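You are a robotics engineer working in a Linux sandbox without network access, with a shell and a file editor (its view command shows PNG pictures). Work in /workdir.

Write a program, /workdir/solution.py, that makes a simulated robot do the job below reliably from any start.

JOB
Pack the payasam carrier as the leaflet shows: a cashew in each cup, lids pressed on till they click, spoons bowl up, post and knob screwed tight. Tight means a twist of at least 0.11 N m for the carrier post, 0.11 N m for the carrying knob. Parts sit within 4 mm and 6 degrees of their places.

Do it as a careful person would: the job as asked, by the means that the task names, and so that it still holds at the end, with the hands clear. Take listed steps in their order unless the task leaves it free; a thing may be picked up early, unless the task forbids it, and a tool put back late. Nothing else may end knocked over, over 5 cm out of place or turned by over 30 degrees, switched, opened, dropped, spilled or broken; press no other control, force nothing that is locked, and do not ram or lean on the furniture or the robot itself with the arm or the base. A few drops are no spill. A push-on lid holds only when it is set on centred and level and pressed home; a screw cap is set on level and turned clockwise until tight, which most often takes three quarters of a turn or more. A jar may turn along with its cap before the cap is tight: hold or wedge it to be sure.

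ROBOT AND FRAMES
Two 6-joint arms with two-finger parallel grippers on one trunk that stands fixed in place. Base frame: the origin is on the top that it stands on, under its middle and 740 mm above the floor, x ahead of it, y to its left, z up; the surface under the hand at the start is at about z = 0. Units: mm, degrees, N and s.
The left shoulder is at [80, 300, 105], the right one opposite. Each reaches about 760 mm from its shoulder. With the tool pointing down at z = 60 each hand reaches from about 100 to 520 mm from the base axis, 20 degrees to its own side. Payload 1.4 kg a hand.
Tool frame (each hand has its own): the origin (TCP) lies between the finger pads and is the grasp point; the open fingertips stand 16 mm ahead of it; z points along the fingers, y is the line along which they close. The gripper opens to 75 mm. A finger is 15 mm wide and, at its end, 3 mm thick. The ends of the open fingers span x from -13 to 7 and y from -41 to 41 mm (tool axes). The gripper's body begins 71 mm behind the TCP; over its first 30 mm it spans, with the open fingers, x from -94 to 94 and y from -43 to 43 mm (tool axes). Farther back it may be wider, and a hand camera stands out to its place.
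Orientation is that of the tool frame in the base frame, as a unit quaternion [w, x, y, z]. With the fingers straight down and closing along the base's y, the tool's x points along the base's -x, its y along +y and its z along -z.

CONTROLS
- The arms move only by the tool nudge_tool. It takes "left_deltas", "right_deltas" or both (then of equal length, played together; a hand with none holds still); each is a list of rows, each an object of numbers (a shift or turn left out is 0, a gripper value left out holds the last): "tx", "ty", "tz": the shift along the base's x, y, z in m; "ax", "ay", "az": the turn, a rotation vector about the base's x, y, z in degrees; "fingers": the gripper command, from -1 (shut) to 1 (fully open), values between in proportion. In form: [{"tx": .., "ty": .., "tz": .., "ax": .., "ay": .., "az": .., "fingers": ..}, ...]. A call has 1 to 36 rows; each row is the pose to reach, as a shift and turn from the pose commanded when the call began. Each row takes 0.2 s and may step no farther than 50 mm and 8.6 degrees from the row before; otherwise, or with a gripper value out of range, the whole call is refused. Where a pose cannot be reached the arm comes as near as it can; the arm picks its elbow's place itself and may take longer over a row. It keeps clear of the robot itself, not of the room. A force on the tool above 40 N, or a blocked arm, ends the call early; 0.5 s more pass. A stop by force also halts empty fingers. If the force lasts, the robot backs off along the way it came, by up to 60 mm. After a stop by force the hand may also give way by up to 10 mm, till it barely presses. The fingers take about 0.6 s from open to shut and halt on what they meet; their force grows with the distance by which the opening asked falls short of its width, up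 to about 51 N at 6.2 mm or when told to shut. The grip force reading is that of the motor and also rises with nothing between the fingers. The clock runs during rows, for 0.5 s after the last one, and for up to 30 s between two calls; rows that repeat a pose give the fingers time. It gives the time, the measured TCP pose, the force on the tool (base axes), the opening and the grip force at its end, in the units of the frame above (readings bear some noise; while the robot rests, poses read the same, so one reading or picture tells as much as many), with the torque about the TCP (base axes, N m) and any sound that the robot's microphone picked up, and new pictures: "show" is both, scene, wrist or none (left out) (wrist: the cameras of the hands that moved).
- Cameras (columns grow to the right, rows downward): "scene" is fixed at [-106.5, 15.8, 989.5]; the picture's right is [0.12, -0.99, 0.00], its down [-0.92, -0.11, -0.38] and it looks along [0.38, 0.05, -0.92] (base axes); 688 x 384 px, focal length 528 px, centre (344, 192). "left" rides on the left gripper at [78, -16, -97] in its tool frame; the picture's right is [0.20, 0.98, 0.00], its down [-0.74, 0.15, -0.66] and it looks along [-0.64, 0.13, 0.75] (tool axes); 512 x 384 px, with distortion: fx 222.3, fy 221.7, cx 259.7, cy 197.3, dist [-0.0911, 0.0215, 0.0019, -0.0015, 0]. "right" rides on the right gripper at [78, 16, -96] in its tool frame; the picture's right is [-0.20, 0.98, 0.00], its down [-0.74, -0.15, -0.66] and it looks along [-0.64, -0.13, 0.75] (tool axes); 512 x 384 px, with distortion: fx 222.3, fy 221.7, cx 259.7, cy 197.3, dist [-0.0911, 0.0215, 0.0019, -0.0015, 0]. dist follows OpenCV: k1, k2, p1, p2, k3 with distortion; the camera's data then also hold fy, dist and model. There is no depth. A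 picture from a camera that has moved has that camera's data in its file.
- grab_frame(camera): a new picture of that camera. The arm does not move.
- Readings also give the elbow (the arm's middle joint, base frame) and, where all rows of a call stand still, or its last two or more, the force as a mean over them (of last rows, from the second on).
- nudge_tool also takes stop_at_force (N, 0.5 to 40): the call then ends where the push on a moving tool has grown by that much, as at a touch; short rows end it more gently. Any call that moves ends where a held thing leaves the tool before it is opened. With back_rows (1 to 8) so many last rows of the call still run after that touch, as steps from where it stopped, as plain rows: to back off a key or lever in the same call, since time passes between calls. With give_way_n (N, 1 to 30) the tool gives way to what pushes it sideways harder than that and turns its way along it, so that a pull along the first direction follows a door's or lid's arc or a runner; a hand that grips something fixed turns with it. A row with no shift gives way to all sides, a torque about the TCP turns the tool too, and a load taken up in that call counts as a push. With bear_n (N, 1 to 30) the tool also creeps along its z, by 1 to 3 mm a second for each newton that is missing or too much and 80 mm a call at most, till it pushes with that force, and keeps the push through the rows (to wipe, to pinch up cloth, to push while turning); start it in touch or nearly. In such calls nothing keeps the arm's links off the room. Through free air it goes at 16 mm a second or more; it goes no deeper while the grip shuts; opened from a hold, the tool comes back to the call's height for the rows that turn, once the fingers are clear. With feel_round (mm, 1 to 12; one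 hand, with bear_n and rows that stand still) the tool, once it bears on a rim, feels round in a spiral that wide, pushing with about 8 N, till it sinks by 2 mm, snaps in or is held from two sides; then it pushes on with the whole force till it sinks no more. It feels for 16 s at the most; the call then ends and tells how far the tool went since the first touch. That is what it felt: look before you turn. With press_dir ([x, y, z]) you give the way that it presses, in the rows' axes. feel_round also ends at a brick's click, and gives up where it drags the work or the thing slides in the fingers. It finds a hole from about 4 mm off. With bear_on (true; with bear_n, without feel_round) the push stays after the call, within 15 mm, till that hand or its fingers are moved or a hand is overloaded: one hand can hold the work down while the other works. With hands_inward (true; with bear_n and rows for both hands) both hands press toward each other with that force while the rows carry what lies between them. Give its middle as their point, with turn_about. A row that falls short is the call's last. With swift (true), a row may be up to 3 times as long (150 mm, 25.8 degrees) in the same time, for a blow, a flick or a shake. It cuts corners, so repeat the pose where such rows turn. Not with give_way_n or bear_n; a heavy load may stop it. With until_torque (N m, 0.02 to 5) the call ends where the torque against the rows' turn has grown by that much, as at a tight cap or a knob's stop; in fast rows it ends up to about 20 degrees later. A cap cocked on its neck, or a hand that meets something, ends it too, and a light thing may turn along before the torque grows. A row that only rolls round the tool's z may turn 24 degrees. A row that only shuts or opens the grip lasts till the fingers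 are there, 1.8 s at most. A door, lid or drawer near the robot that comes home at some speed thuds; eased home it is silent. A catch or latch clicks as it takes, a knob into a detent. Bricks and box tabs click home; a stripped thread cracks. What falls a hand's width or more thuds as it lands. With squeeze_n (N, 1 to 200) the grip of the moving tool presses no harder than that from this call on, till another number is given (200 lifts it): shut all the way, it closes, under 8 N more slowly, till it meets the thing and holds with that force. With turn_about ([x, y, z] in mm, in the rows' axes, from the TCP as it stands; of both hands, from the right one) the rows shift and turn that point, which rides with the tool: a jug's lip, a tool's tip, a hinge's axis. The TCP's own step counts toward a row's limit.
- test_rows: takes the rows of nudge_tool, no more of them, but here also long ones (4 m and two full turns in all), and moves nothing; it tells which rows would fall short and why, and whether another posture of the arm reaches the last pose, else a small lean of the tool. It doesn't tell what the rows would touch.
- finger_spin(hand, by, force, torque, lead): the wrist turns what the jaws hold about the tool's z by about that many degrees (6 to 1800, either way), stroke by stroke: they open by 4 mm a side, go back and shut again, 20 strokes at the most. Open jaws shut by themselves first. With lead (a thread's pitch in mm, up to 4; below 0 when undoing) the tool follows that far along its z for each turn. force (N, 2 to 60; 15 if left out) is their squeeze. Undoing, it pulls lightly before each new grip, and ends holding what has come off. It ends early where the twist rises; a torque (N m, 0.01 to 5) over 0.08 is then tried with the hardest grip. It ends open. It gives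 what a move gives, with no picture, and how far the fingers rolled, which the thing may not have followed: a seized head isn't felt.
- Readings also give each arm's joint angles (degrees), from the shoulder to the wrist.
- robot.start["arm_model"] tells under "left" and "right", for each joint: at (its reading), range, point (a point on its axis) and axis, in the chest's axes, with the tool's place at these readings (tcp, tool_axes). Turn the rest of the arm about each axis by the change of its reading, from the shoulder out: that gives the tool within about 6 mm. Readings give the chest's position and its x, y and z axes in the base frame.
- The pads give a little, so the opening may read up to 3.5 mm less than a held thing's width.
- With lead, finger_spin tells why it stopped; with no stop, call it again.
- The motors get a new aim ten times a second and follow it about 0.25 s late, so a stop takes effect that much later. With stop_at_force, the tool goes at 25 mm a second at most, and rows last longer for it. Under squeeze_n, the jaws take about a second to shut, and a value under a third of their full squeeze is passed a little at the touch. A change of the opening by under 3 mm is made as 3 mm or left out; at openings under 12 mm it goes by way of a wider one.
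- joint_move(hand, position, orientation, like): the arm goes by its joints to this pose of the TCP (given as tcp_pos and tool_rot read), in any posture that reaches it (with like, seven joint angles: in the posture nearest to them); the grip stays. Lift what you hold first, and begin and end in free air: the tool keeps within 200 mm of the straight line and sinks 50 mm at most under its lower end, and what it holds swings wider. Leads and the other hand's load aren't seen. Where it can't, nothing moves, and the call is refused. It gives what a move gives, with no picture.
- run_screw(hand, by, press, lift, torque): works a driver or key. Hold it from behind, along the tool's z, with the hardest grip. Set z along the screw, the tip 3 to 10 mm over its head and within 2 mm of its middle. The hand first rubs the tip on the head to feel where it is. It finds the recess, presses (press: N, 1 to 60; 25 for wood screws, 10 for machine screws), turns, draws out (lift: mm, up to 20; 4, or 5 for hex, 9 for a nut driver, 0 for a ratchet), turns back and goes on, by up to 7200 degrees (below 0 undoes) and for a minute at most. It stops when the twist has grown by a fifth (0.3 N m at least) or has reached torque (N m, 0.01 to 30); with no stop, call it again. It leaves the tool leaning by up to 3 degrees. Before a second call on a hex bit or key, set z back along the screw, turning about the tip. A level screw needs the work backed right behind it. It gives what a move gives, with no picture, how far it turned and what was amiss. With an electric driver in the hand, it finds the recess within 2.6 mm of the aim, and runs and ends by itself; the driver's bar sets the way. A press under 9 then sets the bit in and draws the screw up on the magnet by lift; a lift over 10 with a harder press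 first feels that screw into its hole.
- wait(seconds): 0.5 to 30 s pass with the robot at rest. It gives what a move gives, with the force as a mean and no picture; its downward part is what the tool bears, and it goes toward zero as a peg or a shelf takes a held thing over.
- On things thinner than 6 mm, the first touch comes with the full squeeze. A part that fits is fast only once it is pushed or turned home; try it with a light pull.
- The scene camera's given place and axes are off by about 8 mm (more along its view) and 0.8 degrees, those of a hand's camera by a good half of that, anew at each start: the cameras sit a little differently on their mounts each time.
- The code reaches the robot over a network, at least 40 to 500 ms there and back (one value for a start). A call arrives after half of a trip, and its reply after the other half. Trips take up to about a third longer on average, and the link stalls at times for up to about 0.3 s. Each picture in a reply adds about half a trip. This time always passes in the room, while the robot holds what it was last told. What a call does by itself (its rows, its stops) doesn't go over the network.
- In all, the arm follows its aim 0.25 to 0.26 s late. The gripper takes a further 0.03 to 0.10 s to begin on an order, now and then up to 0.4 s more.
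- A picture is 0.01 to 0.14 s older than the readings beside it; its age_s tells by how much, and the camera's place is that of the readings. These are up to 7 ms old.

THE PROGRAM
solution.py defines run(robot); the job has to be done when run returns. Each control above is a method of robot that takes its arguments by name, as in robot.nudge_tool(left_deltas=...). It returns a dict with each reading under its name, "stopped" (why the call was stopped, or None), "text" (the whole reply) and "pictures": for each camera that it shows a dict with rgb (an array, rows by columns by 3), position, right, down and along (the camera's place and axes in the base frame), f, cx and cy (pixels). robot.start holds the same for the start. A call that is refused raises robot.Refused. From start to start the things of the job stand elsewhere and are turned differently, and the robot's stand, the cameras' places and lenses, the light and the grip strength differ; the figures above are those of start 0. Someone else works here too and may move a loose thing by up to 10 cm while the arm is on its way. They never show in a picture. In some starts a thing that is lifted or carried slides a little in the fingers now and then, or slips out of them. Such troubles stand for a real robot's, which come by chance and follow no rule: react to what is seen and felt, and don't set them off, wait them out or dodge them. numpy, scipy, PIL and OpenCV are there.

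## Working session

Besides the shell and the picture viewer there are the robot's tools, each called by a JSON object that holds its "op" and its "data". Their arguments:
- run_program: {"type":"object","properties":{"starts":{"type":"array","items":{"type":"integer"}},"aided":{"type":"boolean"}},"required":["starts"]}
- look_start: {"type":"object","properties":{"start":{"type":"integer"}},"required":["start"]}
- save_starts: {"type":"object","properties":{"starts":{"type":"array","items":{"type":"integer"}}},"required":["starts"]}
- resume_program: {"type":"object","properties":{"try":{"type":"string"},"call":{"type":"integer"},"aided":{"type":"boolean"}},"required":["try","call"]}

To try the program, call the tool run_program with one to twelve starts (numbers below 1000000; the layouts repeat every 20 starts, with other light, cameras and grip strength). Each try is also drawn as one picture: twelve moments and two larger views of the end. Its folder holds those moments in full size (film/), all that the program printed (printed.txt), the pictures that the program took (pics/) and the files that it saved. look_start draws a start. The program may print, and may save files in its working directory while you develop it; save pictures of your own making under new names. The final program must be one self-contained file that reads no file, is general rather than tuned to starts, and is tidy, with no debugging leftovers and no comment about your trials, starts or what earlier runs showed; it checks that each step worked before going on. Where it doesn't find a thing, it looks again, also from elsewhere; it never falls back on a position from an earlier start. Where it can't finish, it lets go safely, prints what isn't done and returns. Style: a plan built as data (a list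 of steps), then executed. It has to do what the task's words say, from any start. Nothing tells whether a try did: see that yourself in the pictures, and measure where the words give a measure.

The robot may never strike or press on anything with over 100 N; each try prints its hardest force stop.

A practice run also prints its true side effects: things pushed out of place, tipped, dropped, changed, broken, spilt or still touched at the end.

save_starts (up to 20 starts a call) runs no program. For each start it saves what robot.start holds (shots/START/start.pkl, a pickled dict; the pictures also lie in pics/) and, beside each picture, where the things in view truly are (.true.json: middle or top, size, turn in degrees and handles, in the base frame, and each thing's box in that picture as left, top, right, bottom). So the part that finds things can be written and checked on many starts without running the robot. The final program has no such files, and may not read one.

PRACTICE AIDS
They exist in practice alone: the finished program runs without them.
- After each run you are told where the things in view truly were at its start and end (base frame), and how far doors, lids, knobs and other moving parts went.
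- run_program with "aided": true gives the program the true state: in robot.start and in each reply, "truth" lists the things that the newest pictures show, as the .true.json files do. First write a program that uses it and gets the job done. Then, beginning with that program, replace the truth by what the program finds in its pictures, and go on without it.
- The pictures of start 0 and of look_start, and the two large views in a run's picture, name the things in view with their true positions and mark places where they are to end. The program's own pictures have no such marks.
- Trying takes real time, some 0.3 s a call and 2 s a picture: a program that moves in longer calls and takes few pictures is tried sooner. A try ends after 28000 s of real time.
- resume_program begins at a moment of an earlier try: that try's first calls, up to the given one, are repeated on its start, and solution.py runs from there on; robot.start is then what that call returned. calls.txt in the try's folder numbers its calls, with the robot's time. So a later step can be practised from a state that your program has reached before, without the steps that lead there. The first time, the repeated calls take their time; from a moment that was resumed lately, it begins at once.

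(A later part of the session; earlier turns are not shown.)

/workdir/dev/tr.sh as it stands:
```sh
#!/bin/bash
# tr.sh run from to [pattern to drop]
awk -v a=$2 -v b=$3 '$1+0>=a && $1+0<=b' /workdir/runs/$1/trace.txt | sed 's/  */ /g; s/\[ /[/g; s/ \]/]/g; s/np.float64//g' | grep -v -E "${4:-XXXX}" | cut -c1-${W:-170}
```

```bash
cd /workdir; for s in 0 12; do echo == $s; dev/tr.sh 014_start$s 69 900 'look|settle|CKPT|stroke|STEP'; done
```

```text
== 0
69 FOUND carrier[312 69] plate[265 -280] cup[227 221] cup[230 317] cup[362 338] cup[404 263] lid[335 -94] lid[254 -94] lid[251 -181] lid[335 -178] knob[356 -306] washer[3
69 ROUTE post [410. -300. 4.] [312. 69. 12.] 0.0 right 10.0 0.0 60.0 direct
86 width 16.9
89 ! left hand out of reach, approached as far as the arm can: row 8 (row 8: the arm would meet the other arm; short by 13.0 mm and 2.0 degrees) []
96 ! right hand out of reach, approached as far as the arm can: row 1 (row 1: the arm would meet the other arm; short by 4.0 mm and 0.0 degrees) []
103 ! right hand out of reach, approached as far as the arm can: row 1 (row 1: the arm would meet the other arm; short by 4.0 mm and 0.0 degrees) []
104 ! right hand out of reach, approached as far as the arm can: row 4 (row 4: the arm would meet the other arm; short by 4.0 mm and 0.0 degrees) []
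104 first [-0.8 0. 6.6] 0.1 [0.8 3.3 0.8]
105 stirred [2.2 0.6 8.] 0.6 [1.6 0.4 -1.1]
107 seen [4. -0.2 8.9] 1.0
117 ! right hand out of reach, approached as far as the arm can: row 1 (row 1: the arm would meet the other arm; short by 8.0 mm and 1.0 degrees) []
117 first [0. -0.5 9.1] 0.2 [-2.1 -3.3 -1.6]
118 ! right hand out of reach, approached as far as the arm can: row 9 (row 9: the arm would meet the other arm; short by 6.0 mm and 1.0 degrees) []
118 stirred [2.5 3.1 15.1] 0.4 [3.9 4.2 1.8]
120 seen [2.5 2.8 16.7] 0.5
126 ! right hand out of reach, approached as far as the arm can: row 1 (row 1: the arm would meet the other arm; short by 12.0 mm and 2.0 degrees) []
134 ! right hand out of reach, approached as far as the arm can: row 2 (row 2: the arm would meet the other arm; short by 3.0 mm and 0.0 degrees) []
134 first [0.7 0.7 10.4] 0.1 [0.4 1.7 0.1]
135 stirred [0.9 1.3 14.7] 0.7 [0.1 -0.1 -2.4]
137 seen [2. 0.7 15.3] 0.5
145 ! right hand out of reach, approached as far as the arm can: row 1 (row 1: the arm would meet the other arm; short by 4.0 mm and 1.0 degrees) []
146 ! right hand out of reach, approached as far as the arm can: row 1 (row 1: the arm would meet the other arm; short by 4.0 mm and 1.0 degrees) []
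147 ! right hand out of reach, approached as far as the arm can: row 1 (row 1: the arm would meet the other arm; short by 4.0 mm and 1.0 degrees) []
148 ! right hand out of reach, approached as far as the arm can: row 1 (row 1: the arm would meet the other arm; short by 5.0 mm and 1.0 degrees) []
149 ! right hand out of reach, approached as far as the arm can: row 1 (row 1: the arm would meet the other arm; short by 3.0 mm and 1.0 degrees) []
150 ! right hand out of reach, approached as far as the arm can: row 1 (row 1: the arm would meet the other arm; short by 4.0 mm and 1.0 degrees) []
151 ! right hand out of reach, approached as far as the arm can: row 1 (row 1: the arm would meet the other arm; short by 4.0 mm and 1.0 degrees) []
152 ! right hand out of reach, approached as far as the arm can: row 4 (row 4: the arm would meet the other arm; short by 6.0 mm and 1.0 degrees) []
152 first [0.7 -1.4 4.9] 1.2 [2.7 2.8 1.9]
153 ! right hand out of reach, approached as far as the arm can: row 7 (row 7: the arm would meet the other arm; short by 4.0 mm and 0.0 degrees) []
153 stirred [4.1 3.9 9.4] 1.8 [-2.9 -5.2 -3.]
155 seen [4. 4.2 11.3] 1.6
156 ! right hand out of reach, approached as far as the arm can: row 1 (row 1: the arm would meet the other arm; short by 18.0 mm and 1.0 degrees) []
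157 ! right hand out of reach, approached as far as the arm can: row 1 (row 1: the arm would meet the other arm; short by 14.0 mm and 3.0 degrees) []
158 ! right hand out of reach, approached as far as the arm can: row 1 (row 1: the arm would meet the other arm; short by 6.0 mm and 2.0 degrees) []
159 ! right hand out of reach, approached as far as the arm can: row 1 (row 1: the arm would meet the other arm; short by 6.0 mm and 2.0 degrees) []
160 ! right hand out of reach, approached as far as the arm can: row 1 (row 1: the arm would meet the other arm; short by 6.0 mm and 2.0 degrees) []
161 ! right hand out of reach, approached as far as the arm can: row 1 (row 1: the arm would meet the other arm; short by 6.0 mm and 2.0 degrees) []
162 ! right hand out of reach, approached as far as the arm can: row 1 (row 1: the arm would meet the other arm; short by 7.0 mm and 2.0 degrees) []
163 ! right hand out of reach, approached as far as the arm can: row 1 (row 1: the arm would meet the other arm; short by 7.0 mm and 2.0 degrees) []
164 ! right hand out of reach, approached as far as the arm can: row 1 (row 1: the arm would meet the other arm; short by 7.0 mm and 2.0 degrees) []
167 ! right hand out of reach, approached as far as the arm can: row 1 (row 1: the arm would meet the other arm; short by 5.0 mm and 2.0 degrees) []
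168 ! right hand out of reach, approached as far as the arm can: row 1 (row 1: the arm would meet the other arm; short by 7.0 mm and 1.0 degrees) []
169 ! right hand out of reach, approached as far as the arm can: row 1 (row 1: the arm would meet the other arm; short by 8.0 mm and 1.0 degrees) []
170 ! right hand out of reach, approached as far as the arm can: row 1 (row 1: the arm would meet the other arm; short by 8.0 mm and 1.0 degrees) []
171 ! right hand out of reach, approached as far as the arm can: row 1 (row 1: the arm would meet the other arm; short by 7.0 mm and 1.0 degrees) []
172 ! right hand out of reach, approached as far as the arm can: row 1 (row 1: the arm would meet the other arm; short by 7.0 mm and 1.0 degrees) []
173 ! right hand out of reach, approached as far as the arm can: row 1 (row 1: the arm would meet the other arm; short by 7.0 mm and 1.0 degrees) []
174 ! right hand out of reach, approached as far as the arm can: row 1 (row 1: the arm would meet the other arm; short by 7.0 mm and 1.0 degrees) []
175 ! right hand out of reach, approached as far as the arm can: row 2 (row 2: the arm would meet the other arm; short by 5.0 mm and 0.0 degrees) []
175 first [3.9 4.4 10.3] 1.4 [-1.3 -2.3 -0.2]
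176 ! right hand out of reach, approached as far as the arm can: row 18 (row 18: the arm would meet the other arm; short by 4.0 mm and 0.0 degrees) []
176 stirred [4.7 4.9 6.8] 1.5 [2. 3.2 2.3]
178 seen [5.1 5.8 7.8] 2.2
181 ! right hand out of reach, approached as far as the arm can: row 1 (row 1: the arm would meet the other arm; short by 9.0 mm and 1.0 degrees) []
182 ! right hand out of reach, approached as far as the arm can: row 1 (row 1: the arm would meet the other arm; short by 8.0 mm and 1.0 degrees) []
183 ! right hand out of reach, approached as far as the arm can: row 1 (row 1: the arm would meet the other arm; short by 8.0 mm and 1.0 degrees) []
184 ! right hand out of reach, approached as far as the arm can: row 1 (row 1: the arm would meet the other arm; short by 7.0 mm and 1.0 degrees) []
185 ! right hand out of reach, approached as far as the arm can: row 1 (row 1: the arm would meet the other arm; short by 7.0 mm and 1.0 degrees) []
186 ! right hand out of reach, approached as far as the arm can: row 1 (row 1: the arm would meet the other arm; short by 9.0 mm and 1.0 degrees) []
187 ! right hand out of reach, approached as far as the arm can: row 1 (row 1: the arm would meet the other arm; short by 9.0 mm and 1.0 degrees) []
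190 ! right hand out of reach, approached as far as the arm can: row 1 (row 1: the arm would meet the other arm; short by 9.0 mm and 2.0 degrees) []
191 ! right hand out of reach, approached as far as the arm can: row 1 (row 1: the arm would meet the other arm; short by 8.0 mm and 2.0 degrees) []
192 ! right hand out of reach, approached as far as the arm can: row 1 (row 1: the arm would meet the other arm; short by 9.0 mm and 1.0 degrees) []
193 ! right hand out of reach, approached as far as the arm can: row 1 (row 1: the arm would meet the other arm; short by 8.0 mm and 1.0 degrees) []
194 ! right hand out of reach, approached as far as the arm can: row 1 (row 1: the arm would meet the other arm; short by 8.0 mm and 2.0 degrees) []
195 ! right hand out of reach, approached as far as the arm can: row 1 (row 1: the arm would meet the other arm; short by 9.0 mm and 2.0 degrees) []
196 ! right hand out of reach, approached as far as the arm can: row 1 (row 1: the arm would meet the other arm; short by 8.0 mm and 2.0 degrees) []
197 ! right hand out of reach, approached as far as the arm can: row 1 (row 1: the arm would meet the other arm; short by 8.0 mm and 1.0 degrees) []
198 ! right hand out of reach, approached as far as the arm can: row 1 (row 1: the arm would meet the other arm; short by 4.0 mm and 0.0 degrees) []
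198 first [8.8 -3.1 8.] 1.4 [5. 5.2 3.4]
199 ! right hand out of reach, approached as far as the arm can: row 10 (row 10: the arm would meet the other arm; short by 3.0 mm and 0.0 degrees) []
199 stirred [8.1 -4.3 8.4] 2.1 [6.1 6.8 3.]
201 seen [7.7 -5.7 7.] 2.2
203 ! right hand out of reach, approached as far as the arm can: row 1 (row 1: the arm would meet the other arm; short by 10.0 mm and 0.0 degrees) []
204 ! right hand out of reach, approached as far as the arm can: row 1 (row 1: the arm would meet the other arm; short by 12.0 mm and 0.0 degrees) []
205 ! right hand out of reach, approached as far as the arm can: row 1 (row 1: the arm would meet the other arm; short by 10.0 mm and 0.0 degrees) []
206 ! right hand out of reach, approached as far as the arm can: row 1 (row 1: the arm would meet the other arm; short by 12.0 mm and 0.0 degrees) []
207 ! right hand out of reach, approached as far as the arm can: row 1 (row 1: the arm would meet the other arm; short by 11.0 mm and 0.0 degrees) []
208 ! right hand out of reach, approached as far as the arm can: row 1 (row 1: the arm would meet the other arm; short by 12.0 mm and 0.0 degrees) []
209 ! right hand out of reach, approached as far as the arm can: row 1 (row 1: the arm would meet the other arm; short by 11.0 mm and 0.0 degrees) []
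210 ! right hand out of reach, approached as far as the arm can: row 1 (row 1: the arm would meet the other arm; short by 12.0 mm and 0.0 degrees) []
213 ! right hand out of reach, approached as far as the arm can: row 1 (row 1: the arm would meet the other arm; short by 11.0 mm and 0.0 degrees) []
214 ! right hand out of reach, approached as far as the arm can: row 1 (row 1: the arm would meet the other arm; short by 11.0 mm and 0.0 degrees) []
215 ! right hand out of reach, approached as far as the arm can: row 1 (row 1: the arm would meet the other arm; short by 12.0 mm and 0.0 degrees) []
216 ! right hand out of reach, approached as far as the arm can: row 1 (row 1: the arm would meet the other arm; short by 12.0 mm and 0.0 degrees) []
217 ! right hand out of reach, approached as far as the arm can: row 1 (row 1: the arm would meet the other arm; short by 11.0 mm and 0.0 degrees) []
218 ! right hand out of reach, approached as far as the arm can: row 1 (row 1: the arm would meet the other arm; short by 11.0 mm and 0.0 degrees) []
219 ! right hand out of reach, approached as far as the arm can: row 1 (row 1: the arm would meet the other arm; short by 11.0 mm and 0.0 degrees) []
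220 ! right hand out of reach, approached as far as the arm can: row 1 (row 1: the arm would meet the other arm; short by 11.0 mm and 0.0 degrees) []
221 ! right hand out of reach, approached as far as the arm can: row 4 (row 4: the arm would meet the other arm; short by 5.0 mm and 0.0 degrees) []
221 first [9.7 -2. 17.9] 1.6 [1.5 2. 0.9]
222 ! right hand out of reach, approached as far as the arm can: row 20 (row 20: the arm would meet the other arm; short by 3.0 mm and 0.0 degrees) []
222 stirred [8.3 -4.6 9.5] 3.0 [5.3 6. 1.3]
224 seen [8.7 -5.5 9.2] 2.9
227 ! right hand out of reach, approached as far as the arm can: row 1 (row 1: the arm would meet the other arm; short by 4.0 mm and 1.0 degrees) []
228 ! right hand out of reach, approached as far as the arm can: row 1 (row 1: the arm would meet the other arm; short by 4.0 mm and 1.0 degrees) []
229 ! right hand out of reach, approached as far as the arm can: row 1 (row 1: the arm would meet the other arm; short by 4.0 mm and 1.0 degrees) []
230 ! right hand out of reach, approached as far as the arm can: row 1 (row 1: the arm would meet the other arm; short by 4.0 mm and 1.0 degrees) []
231 ! right hand out of reach, approached as far as the arm can: row 1 (row 1: the arm would meet the other arm; short by 4.0 mm and 1.0 degrees) []
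232 ! right hand out of reach, approached as far as the arm can: row 1 (row 1: the arm would meet the other arm; short by 4.0 mm and 1.0 degrees) []
233 ! right hand out of reach, approached as far as the arm can: row 1 (row 1: the arm would meet the other arm; short by 4.0 mm and 1.0 degrees) []
236 ! right hand out of reach, approached as far as the arm can: row 1 (row 1: the arm would meet the other arm; short by 4.0 mm and 1.0 degrees) []
237 ! right hand out of reach, approached as far as the arm can: row 1 (row 1: the arm would meet the other arm; short by 5.0 mm and 1.0 degrees) []
238 ! right hand out of reach, approached as far as the arm can: row 1 (row 1: the arm would meet the other arm; short by 5.0 mm and 1.0 degrees) []
239 ! right hand out of reach, approached as far as the arm can: row 1 (row 1: the arm would meet the other arm; short by 4.0 mm and 1.0 degrees) []
240 ! right hand out of reach, approached as far as the arm can: row 1 (row 1: the arm would meet the other arm; short by 5.0 mm and 1.0 degrees) []
241 ! right hand out of reach, approached as far as the arm can: row 1 (row 1: the arm would meet the other arm; short by 5.0 mm and 1.0 degrees) []
242 ! right hand out of reach, approached as far as the arm can: row 1 (row 1: the arm would meet the other arm; short by 5.0 mm and 1.0 degrees) []
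243 ! right hand out of reach, approached as far as the arm can: row 1 (row 1: the arm would meet the other arm; short by 5.0 mm and 1.0 degrees) []
244 ! right hand out of reach, approached as far as the arm can: row 3 (row 3: the arm would meet the other arm; short by 3.0 mm and 0.0 degrees) []
244 first [-0.3 -5.7 6.6] 0.9 [4.7 6.3 1.7]
245 ! right hand out of reach, approached as far as the arm can: row 7 (row 7: the arm would meet the other arm; short by 4.0 mm and 0.0 degrees) []
245 stirred [-2.3 -7.4 8.4] 1.8 [-4.5 -5.1 -2.4]
247 seen [-2. -7.5 8.5] 2.0
247 TROUBLE the post does not go in
247 Traceback (most recent call last):
== 12
69 FOUND carrier[313 19] plate[265 -335] cup[266 281] cup[287 191] cup[377 191] cup[374 281] lid[254 -145] lid[335 -232] lid[335 -145] lid[251 -229] knob[356 -358] washer
69 ROUTE post [410. -350. 4.] [313. 19. 12.] 0.0 right 10.0 350.0 50.0 direct
92 width 16.9
104 first [-0.6 0.1 -0.2] 0.1 [5.2 6.1 2.5]
106 seen [-0.1 -0.2 -0.1] 0.4
110 placed [0.3 0.2 -1.1] 0.6
110 SWING left 0.0 52.35190574411809 -117.64809425588192
198 ! stopped in row 16 (left hand): the torque grew by the amount asked; the commanded pose is now the measured one []
207 ! stopped in row 3 (left hand): the torque grew by the amount asked; the commanded pose is now the measured one []
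211 ROUTE cup [376. 189. 4.] [356. 59. 6.] 0.3 left 10.0 340.0 350.0 direct
223 width 51.1
239 first [-0.8 0.1 4.8] 0.2 [-0.5 0.5 0.4]
241 seen [0.1 0.1 5.6] 0.9
244 second [-0.4 -0. 1.2] 0.4 [3.6 -2.6 3.]
248 placed [-0.8 -0.1 1.3] 0.7
248 ROUTE cup [376. 278. 4.] [355. -22. 6.] 0.0 left 10.0 0.0 310.0 direct
262 width 51.5
276 first [-0.2 1.1 2.5] 0.3 [4.9 -4.4 -0.4]
278 seen [-0.9 1.1 3.4] 0.6
281 second [-1.2 1.3 1.4] 0.6 [6.9 -5. 4.5]
285 placed [-0.8 0.9 0.7] 0.9
285 ROUTE cup [265. 280. 4.] [275. 59. 7.] 0.0 left 10.0 350.0 310.0 direct
300 width 50.8
314 first [-0.1 0. 4.3] 0.1 [-0.3 -2.2 1.]
316 seen [-1. 0.4 4.5] 0.6
319 second [-1.1 0.9 1.7] 1.0 [2.7 -3. 7.1]
323 placed [-0.9 0.6 1.5] 0.8
323 ROUTE cup [287. 191. 4.] [274. -21. 7.] 0.2 left 10.0 330.0 280.0 direct
336 width 51.1
348 first [-0.2 -0.2 5.2] 0.0 [2. -2.2 1.6]
350 seen [-0.4 0.9 5.8] 0.5
353 second [-1.1 -0.5 1.4] 0.2 [4.2 -5.1 4.6]
357 placed [-1.3 -0.4 1.1] 0.6
357 TROUBLE no arm can bring a cashew there
357 TROUBLE no arm can bring a cashew there
357 TROUBLE no arm can bring a cashew there
357 TROUBLE no arm can bring a cashew there
357 TROUBLE no arm can bring a cashew there
357 Traceback (most recent call last):
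```

```bash
cd /workdir && wc -l src/*.py && cat build.sh && cat src/a_geo.py
```

```text
  267 src/a_geo.py
  217 src/b_see.py
  201 src/c_arm.py
  288 src/d_room.py
  510 src/e_job.py
   68 src/z_dev.py
 1551 total
#!/bin/bash
cd /workdir; cat src/[a-e]_*.py > dev/prog.py
if [ "$1" = final ]; then cp dev/prog.py solution.py; else cat dev/prog.py src/z_dev.py $1 > solution.py; fi
python3 -m py_compile solution.py
"""Pack the payasam carrier as its leaflet shows.

Every part is found and followed in the hand cameras by fitting its outline.
One Kalman filter holds the parts' poses together with the arms' own errors,
so a hand is always steered relative to what its camera has just seen.
Lengths are in mm, angles in degrees; a twist is a shift and a rotation vector.
"""
from dataclasses import dataclass

import cv2
import numpy as np
from numpy.linalg import inv, norm, solve
from scipy.spatial.distance import cdist
from scipy.spatial.transform import Rotation

RAD = np.pi / 180
UP = np.array([0., 0., 1.])


class Trouble(Exception):
    """A step did not work out."""


# ---------------------------------------------------------------- geometry

def turn(vector):
    return Rotation.from_rotvec(np.asarray(vector, float) * RAD).as_matrix()


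def spin(degrees):
    return turn(np.multiply.outer(degrees, UP))


def angles(matrix):
    return Rotation.from_matrix(matrix).as_rotvec() / RAD


def frame(place=(0, 0, 0), axes=np.eye(3)):
    place = np.asarray(place, float)
    pose = np.zeros(np.broadcast_shapes(place.shape[:-1], axes.shape[:-2]) + (4, 4))
    pose[..., :3, :3], pose[..., :3, 3], pose[..., 3, 3] = axes, place, 1
    return pose


def apply(pose, points):
    points = np.asarray(points, float)
    if pose.ndim == 2:
        return points @ pose[:3, :3].T + pose[:3, 3]
    return points @ pose[:, :3, :3].transpose(0, 2, 1) + pose[:, None, :3, 3]


def twisted(pose, twist, about=None):
    about = pose[:3, 3] if about is None else about
    return frame(about + twist[:3], turn(twist[3:])) @ frame(-about) @ pose


def between(start, end):
    """The twist, about the start's origin, that leads from one pose to another."""
    rotation = end[..., :3, :3] @ start[..., :3, :3].swapaxes(-1, -2)
    return np.concatenate([end[..., :3, 3] - start[..., :3, 3], angles(rotation)], -1)


def lever(offset):
    """Restates a twist about a point that lies this far away."""
    matrix = np.eye(6)
    matrix[:3, 3:] = np.cross(np.eye(3), offset).T * RAD
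    return matrix


def spread(*sigma):
    return np.diag(np.square(np.array(sigma, float)))


def unit(vectors):
    return vectors / (norm(vectors, axis=-1, keepdims=True) + 1e-12)


def bearing(vector):
    return np.arctan2(vector[..., 1], vector[..., 0]) / RAD


def wrapped(degrees, period=360):
    return (degrees + period / 2) % period - period / 2


def pointing(yaw, tilt):
    """Tool axes: fingers down, leant forward by tilt, then turned by yaw."""
    return spin(yaw) @ turn(np.multiply.outer(tilt, [0, -1, 0])) @ np.diag([-1., 1, -1])


def righting(axis):
    """The least rotation that brings this axis upright."""
    return turn(unit(np.cross(axis, UP)) * np.arccos(np.clip(axis[2], -1, 1)) / RAD)


def lean(pose):
    return np.arccos(np.clip(pose[2, 2], -1, 1)) / RAD


# ------------------------------------------------------------------ shapes

class Lathe:
    """A round solid, given by (radius, height) from its foot round to its top."""

    def __init__(self, profile, at=(0, 0), smooth=()):
        self.profile, self.at = np.array(profile, float), np.array([*at, 0.])
        self.corners = [i for i, (r, _) in enumerate(profile) if r > 0 and i not in smooth]
        self.runs = np.diff(self.profile, axis=0)
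        self.normals = unit(self.runs[:, ::-1] * [1, -1])
        self.bands = np.c_[np.tile(at, (len(self.runs), 1)), self.profile[:-1], self.runs]

    def outline(self, eye, step):
        """Points of its corners and silhouette, their tangents and outward normals."""
        eye, found = eye - self.at, []
        for i in self.corners:
            r, z = self.profile[i]
            a = np.linspace(0, 2 * np.pi, max(10, int(2 * np.pi * r / step)), endpoint=False)
            out = np.c_[np.cos(a), np.sin(a), 0 * a]
            nr, nz = unit(self.normals[max(i - 1, 0):i + 1].sum(0))
            found.append((r * out + z * UP, np.cross(UP, out), nr * out + nz * UP))
        for start, run, (nr, nz) in zip(self.profile, self.runs, self.normals):
            graze = (nr * start[0] + nz * (start[1] - eye[2])) / (nr * norm(eye[:2]) + 1e-9)
            count = int(norm(run) / step + 0.3)
            if nr < 0.3 or abs(graze) >= 1 or not count:
                continue
            r, z = (start + np.outer((np.arange(count) + 0.5) / count, run)).T[..., None]
            for a in bearing(eye) * RAD + np.arccos(graze) * np.array([-1, 1]):
                out = np.tile([np.cos(a), np.sin(a), 0], (count, 1))
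                found.append((r * out + z * UP, unit(run[0] * out + run[1] * UP), nr * out + nz * UP))
        points, tangents, normals = map(np.vstack, zip(*found))
        return points + self.at, tangents, normals


class Wire:
    """A line through (x, y, z, radius) knots: a bent rod, or a bare edge."""
    bands = np.zeros((0, 6))

    def __init__(self, knots):
        self.knots = np.array(knots, float)
        self.run = np.r_[0, np.cumsum(norm(np.diff(self.knots[:, :3], axis=0), axis=1))]

    def outline(self, eye, step):
        count = max(3, int(self.run[-1] / step))
        along = (np.arange(count) + 0.5) / count * self.run[-1]
        ends = [np.stack([np.interp(along + d, self.run, c) for c in self.knots.T], 1) for d in (-0.3, 0.3)]
        side = unit(np.cross(ends[1][:, :3] - ends[0][:, :3], eye - ends[0][:, :3]))
        signs = (-1, 1) if self.knots[:, 3].any() else (1,)
        a, b = (np.vstack([end[:, :3] + s * side * end[:, 3:] for s in signs]) for end in ends)
        return (a + b) / 2, unit(b - a), unit(eye - a)


class Shape:
    def __init__(self, *pieces):
        self.pieces = pieces
        self.bands = np.vstack([piece.bands for piece in pieces])
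        self.cloud = self.outline(np.array([300., 200, 100]), 5)[0]
        low, high = self.cloud.min(0), self.cloud.max(0)
        self.radius, self.height = norm(self.cloud[:, :2], axis=1).max(), high[2]
        self.middle = np.array([0, 0, (low[2] + high[2]) / 2])
        self.size = norm(self.cloud - self.middle, axis=1).max()

    def outline(self, eye, step):
        return [np.vstack(x) for x in zip(*(piece.outline(eye, step) for piece in self.pieces))]

    def hides(self, points, eye):
        """Which points lie behind one of its conical bands, seen from the eye."""
        cx, cy, r0, z0, dr, dz = self.bands.T
        dz = np.where(dz == 0, 1e-3, dz)
        (x, y, z), (u, v, w) = points.T[..., None], (eye - points).T[..., None]
        x, y, r, s = x - cx, y - cy, r0 + dr / dz * (z - z0), dr / dz * w
        a, b, c = u * u + v * v - s * s, x * u + y * v - r * s, x * x + y * y - r * r
        with np.errstate(all='ignore'):
            t = (np.multiply.outer([-1, 1], np.sqrt(b * b - a * c)) - b) / a
            part = (z + t * w - z0) / dz
        return ((t > 0) & (t < 1) & (part >= 0) & (part <= 1)).any((0, 2))


def arc(start, end, count):
    a = np.linspace(start, end, count) * RAD
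    return np.cos(a), np.sin(a)


def patch(radius, low, high):
    """A spiral of points on which a thing's colour is sampled."""
    return np.c_[np.transpose(arc(0, 1510, 12)) * np.linspace(0.6, 1, 12)[:, None] * radius,
                 np.linspace(low, high, 12)]


# Colours as (log red/green, log green/blue, log brightness): the mean and its spread.
STEEL = (0, 0.02, 0), (0.13, 0.14, 1.2)
MIRROR = (0, 0.04, 0), (0.22, 0.18, 1.0)
PAYASAM = (0.4, 0.85, 0), (0.13, 0.3, 1.0)
NUT = (0.14, 0.46, 0.6), (0.1, 0.15, 0.6)
ORANGE = (0.56, 0.8, 0.5), (0.17, 0.33, 0.8)
CREAM = (0.02, 0.03, 0.55), (0.12, 0.14, 0.6)
BLACK = (0.03, 0.03, -1.2), (0.17, 0.17, 0.7)

DECK = 6.2
RINGS = [(x, y) for x in (40.15, -40.15) for y in (40.15, -40.15)]
TUBES = [(78, 0), (0, 78), (-78, 0), (0, -78)]
RING_TOP, TUBE_TOP, STUD_TOP = 18.7, 43.4, 17.2
TRAY_FLOOR, TRAY_RIM = 4.0, 12.0


@dataclass(eq=False)
class Kind:
    """A kind of thing: how it looks and how it is gripped."""
    name: str
    shape: Shape
    count: int = 1
    patch: np.ndarray = None
    tint: tuple = STEEL
    yaws: tuple = (0,)      # the turns at which it is looked for
    clear: float = 0.3      # the support above which a fit of its outline is believed
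    tips: float = 1.3       # how high above its foot the fingertips take it
    width: float = 0
    squeeze: float = 25
    sides: tuple = ()       # the hand's yaws that suit it; any, if it is round


CARRIER = Kind(
    'carrier',
    Shape(Lathe([(95.8, 0), (95.8, DECK), (0, DECK)], smooth=[0]),
          Lathe([(3.6, DECK), (3.6, STUD_TOP), (0, STUD_TOP)]),
          *(Lathe([(24, DECK + 0.1), (24.7, RING_TOP), (22.8, DECK + 0.1)], at) for at in RINGS),
          *(Lathe([(7.3, DECK + 0.1), (7.3, TUBE_TOP), (6.8, TUBE_TOP), (6.8, DECK)], at, [2, 3]) for at in TUBES)),
    patch=patch(90, 6, 6), yaws=range(0, 90, 15))
POST = Kind(
    'post', Shape(Lathe([(8.75, 0), (8.75, 60.6), (3.7, 60.6), (3.7, 90.5), (2.9, 92), (0, 92)], smooth=[3])),
    patch=patch(3, 10, 55), tint=MIRROR, clear=0.22, tips=32, width=17.5, squeeze=50)
CUP = Kind(
    'cup', Shape(Lathe([(21.4, 0), (25.8, 52.9), (26.1, 54.6), (24, 54.6), (24.5, 39.6), (0, 39.6)], smooth=[1])),
    count=4, patch=patch(10, 48, 48), tint=PAYASAM, tips=34, width=51)
CASHEW = Kind(
    'cashew',
    Shape(Wire([(8.4 * c, 8.4 * s - 4, 4.5, 2.6 + 1.9 * max(s, 0) ** 0.7) for c, s in zip(*arc(-8, 188, 15))])),
    count=4, patch=np.c_[np.transpose(arc(25, 155, 6)) * 8.4 - (0, 4), [5.5] * 6], tint=NUT,
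    yaws=range(0, 360, 30), clear=0.22, width=14, squeeze=6, sides=(0, 180, 15, 195, -15, 165))
LID = Kind(
    'lid', Shape(Lathe([(28.7, 0), (28.7, 11.8), (0, 11.8)])),
    count=4, patch=patch(22, 12, 12), tint=ORANGE, tips=1.8, width=58, squeeze=15)
PLATE = Kind(
    'plate', Shape(Lathe([(47.3, 0), (47.3, 4), (10, 1.6), (10, 11.6), (4.3, 11.6), (4.3, 0)], smooth=[0, 5])),
    patch=patch(40, 2, 2), tips=3.2, width=20, squeeze=40)
WASHER = Kind(
    'washer', Shape(Lathe([(11, 0), (11, 7.8), (4, 7.8), (4, 0)], smooth=[3])),
    patch=patch(8.5, 7, 7), tint=CREAM, width=22, squeeze=40)
KNOB = Kind(
    'knob', Shape(Lathe([(12.3, 0), (9.7, 18.9), (16.4, 25.7), (16.4, 36.8), (0, 40)], smooth=[1])),
    patch=patch(9, 15, 36), tint=BLACK, tips=22, width=32, squeeze=40)
SPOON = Kind(
    'spoon',
    Shape(Wire([(0, 10.1 * c, 86.7 + 16.7 * s, 0) for c, s in zip(*arc(-72, 252, 28))]),
          *(Wire([(0, 3 * s, 70, 0), (0, 4.6 * s, 30, 0), (0, 5 * s, 3, 0)]) for s in (-1, 1))),
    count=4, patch=patch(2, 78, 96), tint=MIRROR, clear=0.22, tips=77, width=20, squeeze=20, sides=(0, 180))
STAND = Kind('stand', Shape(Lathe([(7.1, 0), (7.1, 35), (6, 35), (6, 0)], smooth=[2, 3])))

# The right hand as seen by its camera; the left one is its mirror image.
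CAMERA_MOUNT = frame((78.2, 16.1, -97.2), Rotation.from_matrix(
    [[-0.2033, -0.7383, -0.6431], [0.9791, -0.1533, -0.1336], [0, -0.6568, 0.7541]]).as_matrix())
FINGER_EDGES = (
    [(-65.9, 3.3, -55), (-5.8, -0.3, 12.6), (6.2, 0.3, 13.8), (6.2, 2.8, 13.8),
     (6.75, 7.5, -13.9), (6.5, 25.2, -55.7), (6.5, 25.2, -60)],
    [(-56.5, -2.4, -45), (-5.8, 0.3, 12.6), (6.2, -0.3, 13.8), (6.2, -2.8, 13.8),
     (7.2, -6.8, -14.1), (6.5, -22.85, -50.7), (5.1, -24.25, -66)])
FULL_OPENING = 75.0
TIP = np.array([2., 0, 15])
```

```bash
cd /workdir && cat src/b_see.py
```

```text
# -------------------------------------------------------------- estimation

class Belief:
    """The joint covariance of everything that is estimated; each node keeps its own mean."""

    def __init__(self):
        self.cov, self.nodes = np.zeros((0, 0)), []

    def enrol(self, node, cov):
        node.slot = slice(len(self.cov), len(self.cov) + len(cov))
        self.cov = np.pad(self.cov, (0, len(cov)))
        self.nodes.append(node)
        self.loosen(node, cov)

    def loosen(self, node, cov):
        self.cov[node.slot, node.slot] += cov

    def reset(self, node, cov):
        self.cov[node.slot] = self.cov[:, node.slot] = 0
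        self.loosen(node, cov)

    def update(self, rows, weight, pull):
        """Takes in evidence, in information form, on these combinations of the state."""
        cross = self.cov @ rows.T
        gain = cross @ inv(np.eye(len(rows)) + weight @ rows @ cross)
        self.cov -= gain @ weight @ cross.T
        self.cov = (self.cov + self.cov.T) / 2
        change = gain @ pull
        for node in self.nodes:
            node.correct(change[node.slot])


class Body:
    """A rigid thing that rests in the room or rides on a parent (the carrier or a hand)."""

    def __init__(self, belief, kind, local, cov, parent=None):
        self.belief, self.kind, self.local, self.parent = belief, kind, local, parent
        self.misses = 0
        belief.enrol(self, cov)

    def base(self):
        return self.parent.pose() if self.parent else np.eye(4)

    def pose(self):
        return self.base() @ self.local

    def place(self):
        return self.pose()[:3, 3]

    def middle(self):
        return apply(self.pose(), self.kind.shape.middle)

    def correct(self, twist):
        self.local = twisted(self.local, twist)

    def sway(self, point):
        """How its own twist, given in the parent's axes, moves it about a point of the room."""
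        return lever(point - self.place()) @ np.kron(np.eye(2), self.base()[:3, :3])

    def motion(self, point):
        rows = self.parent.motion(point) if self.parent else np.zeros((6, len(self.belief.cov)))
        rows[:, self.slot] += self.sway(point)
        return rows

    def attach(self, parent, pose, cov):
        self.parent, self.misses = parent, 0
        self.local = inv(self.base()) @ pose
        self.belief.reset(self, cov)


class Shot:
    """One picture of a hand camera, prepared for fitting outlines."""

    def __init__(self, picture, camera):
        self.lens = picture['f'], picture['fy'], picture['cx'], picture['cy'], picture['dist']
        self.camera = camera
        rgb = picture['rgb'].astype(np.float32) + 8
        self.image = cv2.GaussianBlur(20 * np.sqrt(rgb), (0, 0), 0.6)
        gx, gy = (cv2.Sobel(self.image, -1, *order) / 8 for order in ((1, 0), (0, 1)))
        xx, xy, yy = (gx * gx).sum(2), (gx * gy).sum(2), (gy * gy).sum(2)
        c, s = (v[:, None, None].astype(np.float32) for v in arc(0, 157.5, 8))
        slope = np.sqrt(np.maximum(xx * c * c + 2 * xy * c * s + yy * s * s, 0))
        slope = np.minimum(slope / 18, 1)
        self.ridges = {0: slope - np.roll(slope, 4, 0)}
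        red, green, blue = np.log(cv2.GaussianBlur(rgb, (0, 0), 0.8)).transpose(2, 0, 1)
        bright = np.maximum(red, green)
        self.tint = np.dstack([red - green, green - blue, bright - np.median(bright[:280])])
        self.arm, self.fits, self.unexplained = None, {}, None
        self.free = np.pad(np.ones(np.subtract(red.shape, 8), np.uint8), 4)

    def shows(self, body):
        fit = self.fits.get(body)
        return bool(fit and fit.support > body.kind.clear and fit.share > 0.2)

    def ridge(self, blur):
        """For eight directions, how clearly an edge runs across each pixel."""
        if blur not in self.ridges:
            self.ridges[blur] = np.array([cv2.GaussianBlur(m, (0, 0), blur) for m in self.ridges[0]])
        return self.ridges[blur]

    def project(self, points):
        fx, fy, cx, cy, (k1, k2, p1, p2, _) = self.lens
        local = (points - self.camera[:3, 3]) @ self.camera[:3, :3]
        x, y = (local[..., i] / np.maximum(local[..., 2], 1) for i in (0, 1))
        r2 = np.minimum(x * x + y * y, 4)
        scale = 1 + k1 * r2 + k2 * r2 * r2
        return np.stack([fx * (x * scale + 2 * p1 * x * y + p2 * (r2 + 2 * x * x)) + cx,
                         fy * (y * scale + 2 * p2 * x * y + p1 * (r2 + 2 * y * y)) + cy], -1)

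    def index(self, pixels):
        rows, columns = self.free.shape
        return (np.clip(pixels[..., 1] + 0.5, 0, rows - 1).astype(int),
                np.clip(pixels[..., 0] + 0.5, 0, columns - 1).astype(int))

    def blot(self, mask, points, margin):
        """Clears the mask where the convex hull of these points shows."""
        hull = cv2.convexHull(np.clip(self.project(points), -2000, 2000).astype(np.int32))
        cv2.fillPoly(mask, [hull], 0)
        cv2.polylines(mask, [hull], True, 0, 2 * margin + 1)

    def across(self, points, tangents):
        """The pixels of outline points, the picture's normals there, and their direction bins."""
        pixels = self.project(points)
        normals = unit(self.project(points + 0.1 * tangents) - pixels)[:, ::-1] * [-1, 1]
        return pixels, normals, np.round(bearing(normals) / 22.5).astype(int) % 8

    def flow(self, points, about):
        """How the points' pixels move under a twist."""
        moves = np.concatenate([np.tile(np.eye(3), (len(points), 1, 1)),
                                np.cross(np.eye(3), (points - about)[:, None]) * RAD], 1)
        pixels = self.project(points)[:, None]
        return (self.project(points[:, None] + 0.05 * moves) - pixels).transpose(0, 2, 1) / 0.05

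    def edges(self, pixels, normals, reach=5):
        """Offsets along the normals, and the strength of the edge that peaks at each."""
        offsets = np.arange(-reach - 1, reach + 1.1, 0.5)
        line = pixels[:, None] + offsets[:, None] * normals[:, None]
        beside = normals[:, None, ::-1] * [-1, 1]
        strip = sum(cv2.remap(self.image, (line + k * beside).astype(np.float32), None, cv2.INTER_CUBIC,
                              borderMode=cv2.BORDER_REPLICATE) for k in (-1, 0, 1)) / 3
        slope = norm(strip[:, 2:] - strip[:, :-2], axis=2)
        a, b, c = slope[:, :-2], slope[:, 1:-1], slope[:, 2:]
        shift = np.clip(0.25 * (a - c) / np.minimum(a - 2 * b + c, -1e-6), -0.5, 0.5)
        return offsets[2:-2] + shift, np.where((b > a) & (b >= c) & (b > 4), b, 0)

    def align(self, pixels, bins, flow, cov, seed):
        """The twist within this covariance that lays an outline best on the picture's edges."""
        values, vectors = np.linalg.eigh(cov)
        root = vectors * np.sqrt(np.maximum(values, 1e-9))
        pick = slice(None, None, len(pixels) // 150 + 1)
        pixels, bins, flow = pixels[pick], bins[pick], flow[pick] @ root
        doubt = np.sqrt(np.square(flow).sum((1, 2)).mean())
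        if doubt < 0.8:
            return np.zeros(6)
        random = np.random.default_rng(seed)
        tries = random.normal(size=(int(np.clip(500 * doubt, 600, 5000)), 6)) * 1.4
        for blur in (3, 2, 2, 2, 1, 1, 1) if doubt > 6 else (2, 1, 1, 1) if doubt > 3 else (1, 1):
            moved = pixels + (tries @ flow.reshape(-1, 6).T).reshape(len(tries), -1, 2)
            score = self.ridge(blur)[(bins, *self.index(moved))].mean(1) - 0.002 * np.square(tries).sum(1)
            best = tries[np.argsort(-score)[:20]]
            scatter = random.normal(size=(400, 20)) @ (best - best.mean(0)) / 4.5
            tries = np.vstack([best, best[random.integers(10, size=400)] + 0.7 * scatter])
        return root @ best[0]


@dataclass
class Match:
    """An outline fitted to a picture: the twist found, what it tells, and how well it fits."""
    twist: np.ndarray
    weight: np.ndarray
    pull: np.ndarray
    support: float
    share: float
    length: int


def outline(shot, shape, pose, screens=(), pitch=2.5):
    """The outline of a shape that a shot can show, and what share of the whole that is."""
    eye = shot.camera[:3, 3]
    near = apply(inv(pose), eye)
    points, tangents, normals = shape.outline(near, pitch * norm(near - shape.middle) / shot.lens[0])
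    keep = ~shape.hides(points + 0.3 * normals, near)
    whole = keep.sum()
    points, tangents, normals = apply(pose, points), tangents @ pose[:3, :3].T, normals @ pose[:3, :3].T
    keep &= shot.free[shot.index(shot.project(points))] > 0
    for screen, where in screens:
        into = inv(where)
        keep[keep] = ~screen.hides(apply(into, points[keep] + 0.4 * normals[keep]), apply(into, eye))
    return points[keep], tangents[keep], keep.sum() / max(whole, 1)


def match(shot, shape, pose, cov, screens=(), seed=0):
    """Fits a shape, whose twist about its middle has this covariance; None if it is out of sight."""
    about, twist = apply(pose, shape.middle), np.zeros(6)
    for coarse in (True, False):
        points, tangents, share = outline(shot, shape, twisted(pose, twist, about), screens)
        if len(points) < 12:
            return None
        pixels, normals, bins = shot.across(points, tangents)
        flow = shot.flow(points, about + twist[:3])
        if coarse:
            twist = shot.align(pixels, bins, flow, cov, seed)
    start, rows, each = twist, np.einsum('ki,kij->kj', normals, flow), np.arange(len(points))
    offsets, strength = shot.edges(pixels, normals)
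    for scale in (1.5, 1.2, 1.0, 0.9, 0.9):
        gaps = offsets - (rows @ (twist - start))[:, None]
        best = (np.sqrt(strength) * np.exp(-0.5 * (gaps / scale) ** 2)).argmax(1)
        gap, clear = gaps[each, best], np.minimum(strength[each, best] / 15, 1)
        trust = clear / (1 + (gap / (0.55 * scale)) ** 2) ** 1.5 / 0.5 ** 2
        weight, pull = rows.T @ (rows * trust[:, None]), rows.T @ (trust * (gap + rows @ twist))
        twist = cov @ solve(np.eye(6) + weight @ cov, pull)
    found = shot.index(pixels + flow @ (twist - start))
    support = np.mean(np.maximum(shot.ridge(0)[(bins, *found)], 0) * (abs(gap) < 1))
    floor = inv(np.eye(6) + weight @ spread(0.15, 0.15, 0.25, 0.2, 0.2, 0.2))
    return Match(twist, floor @ weight, floor @ pull, support, share, len(points))
```

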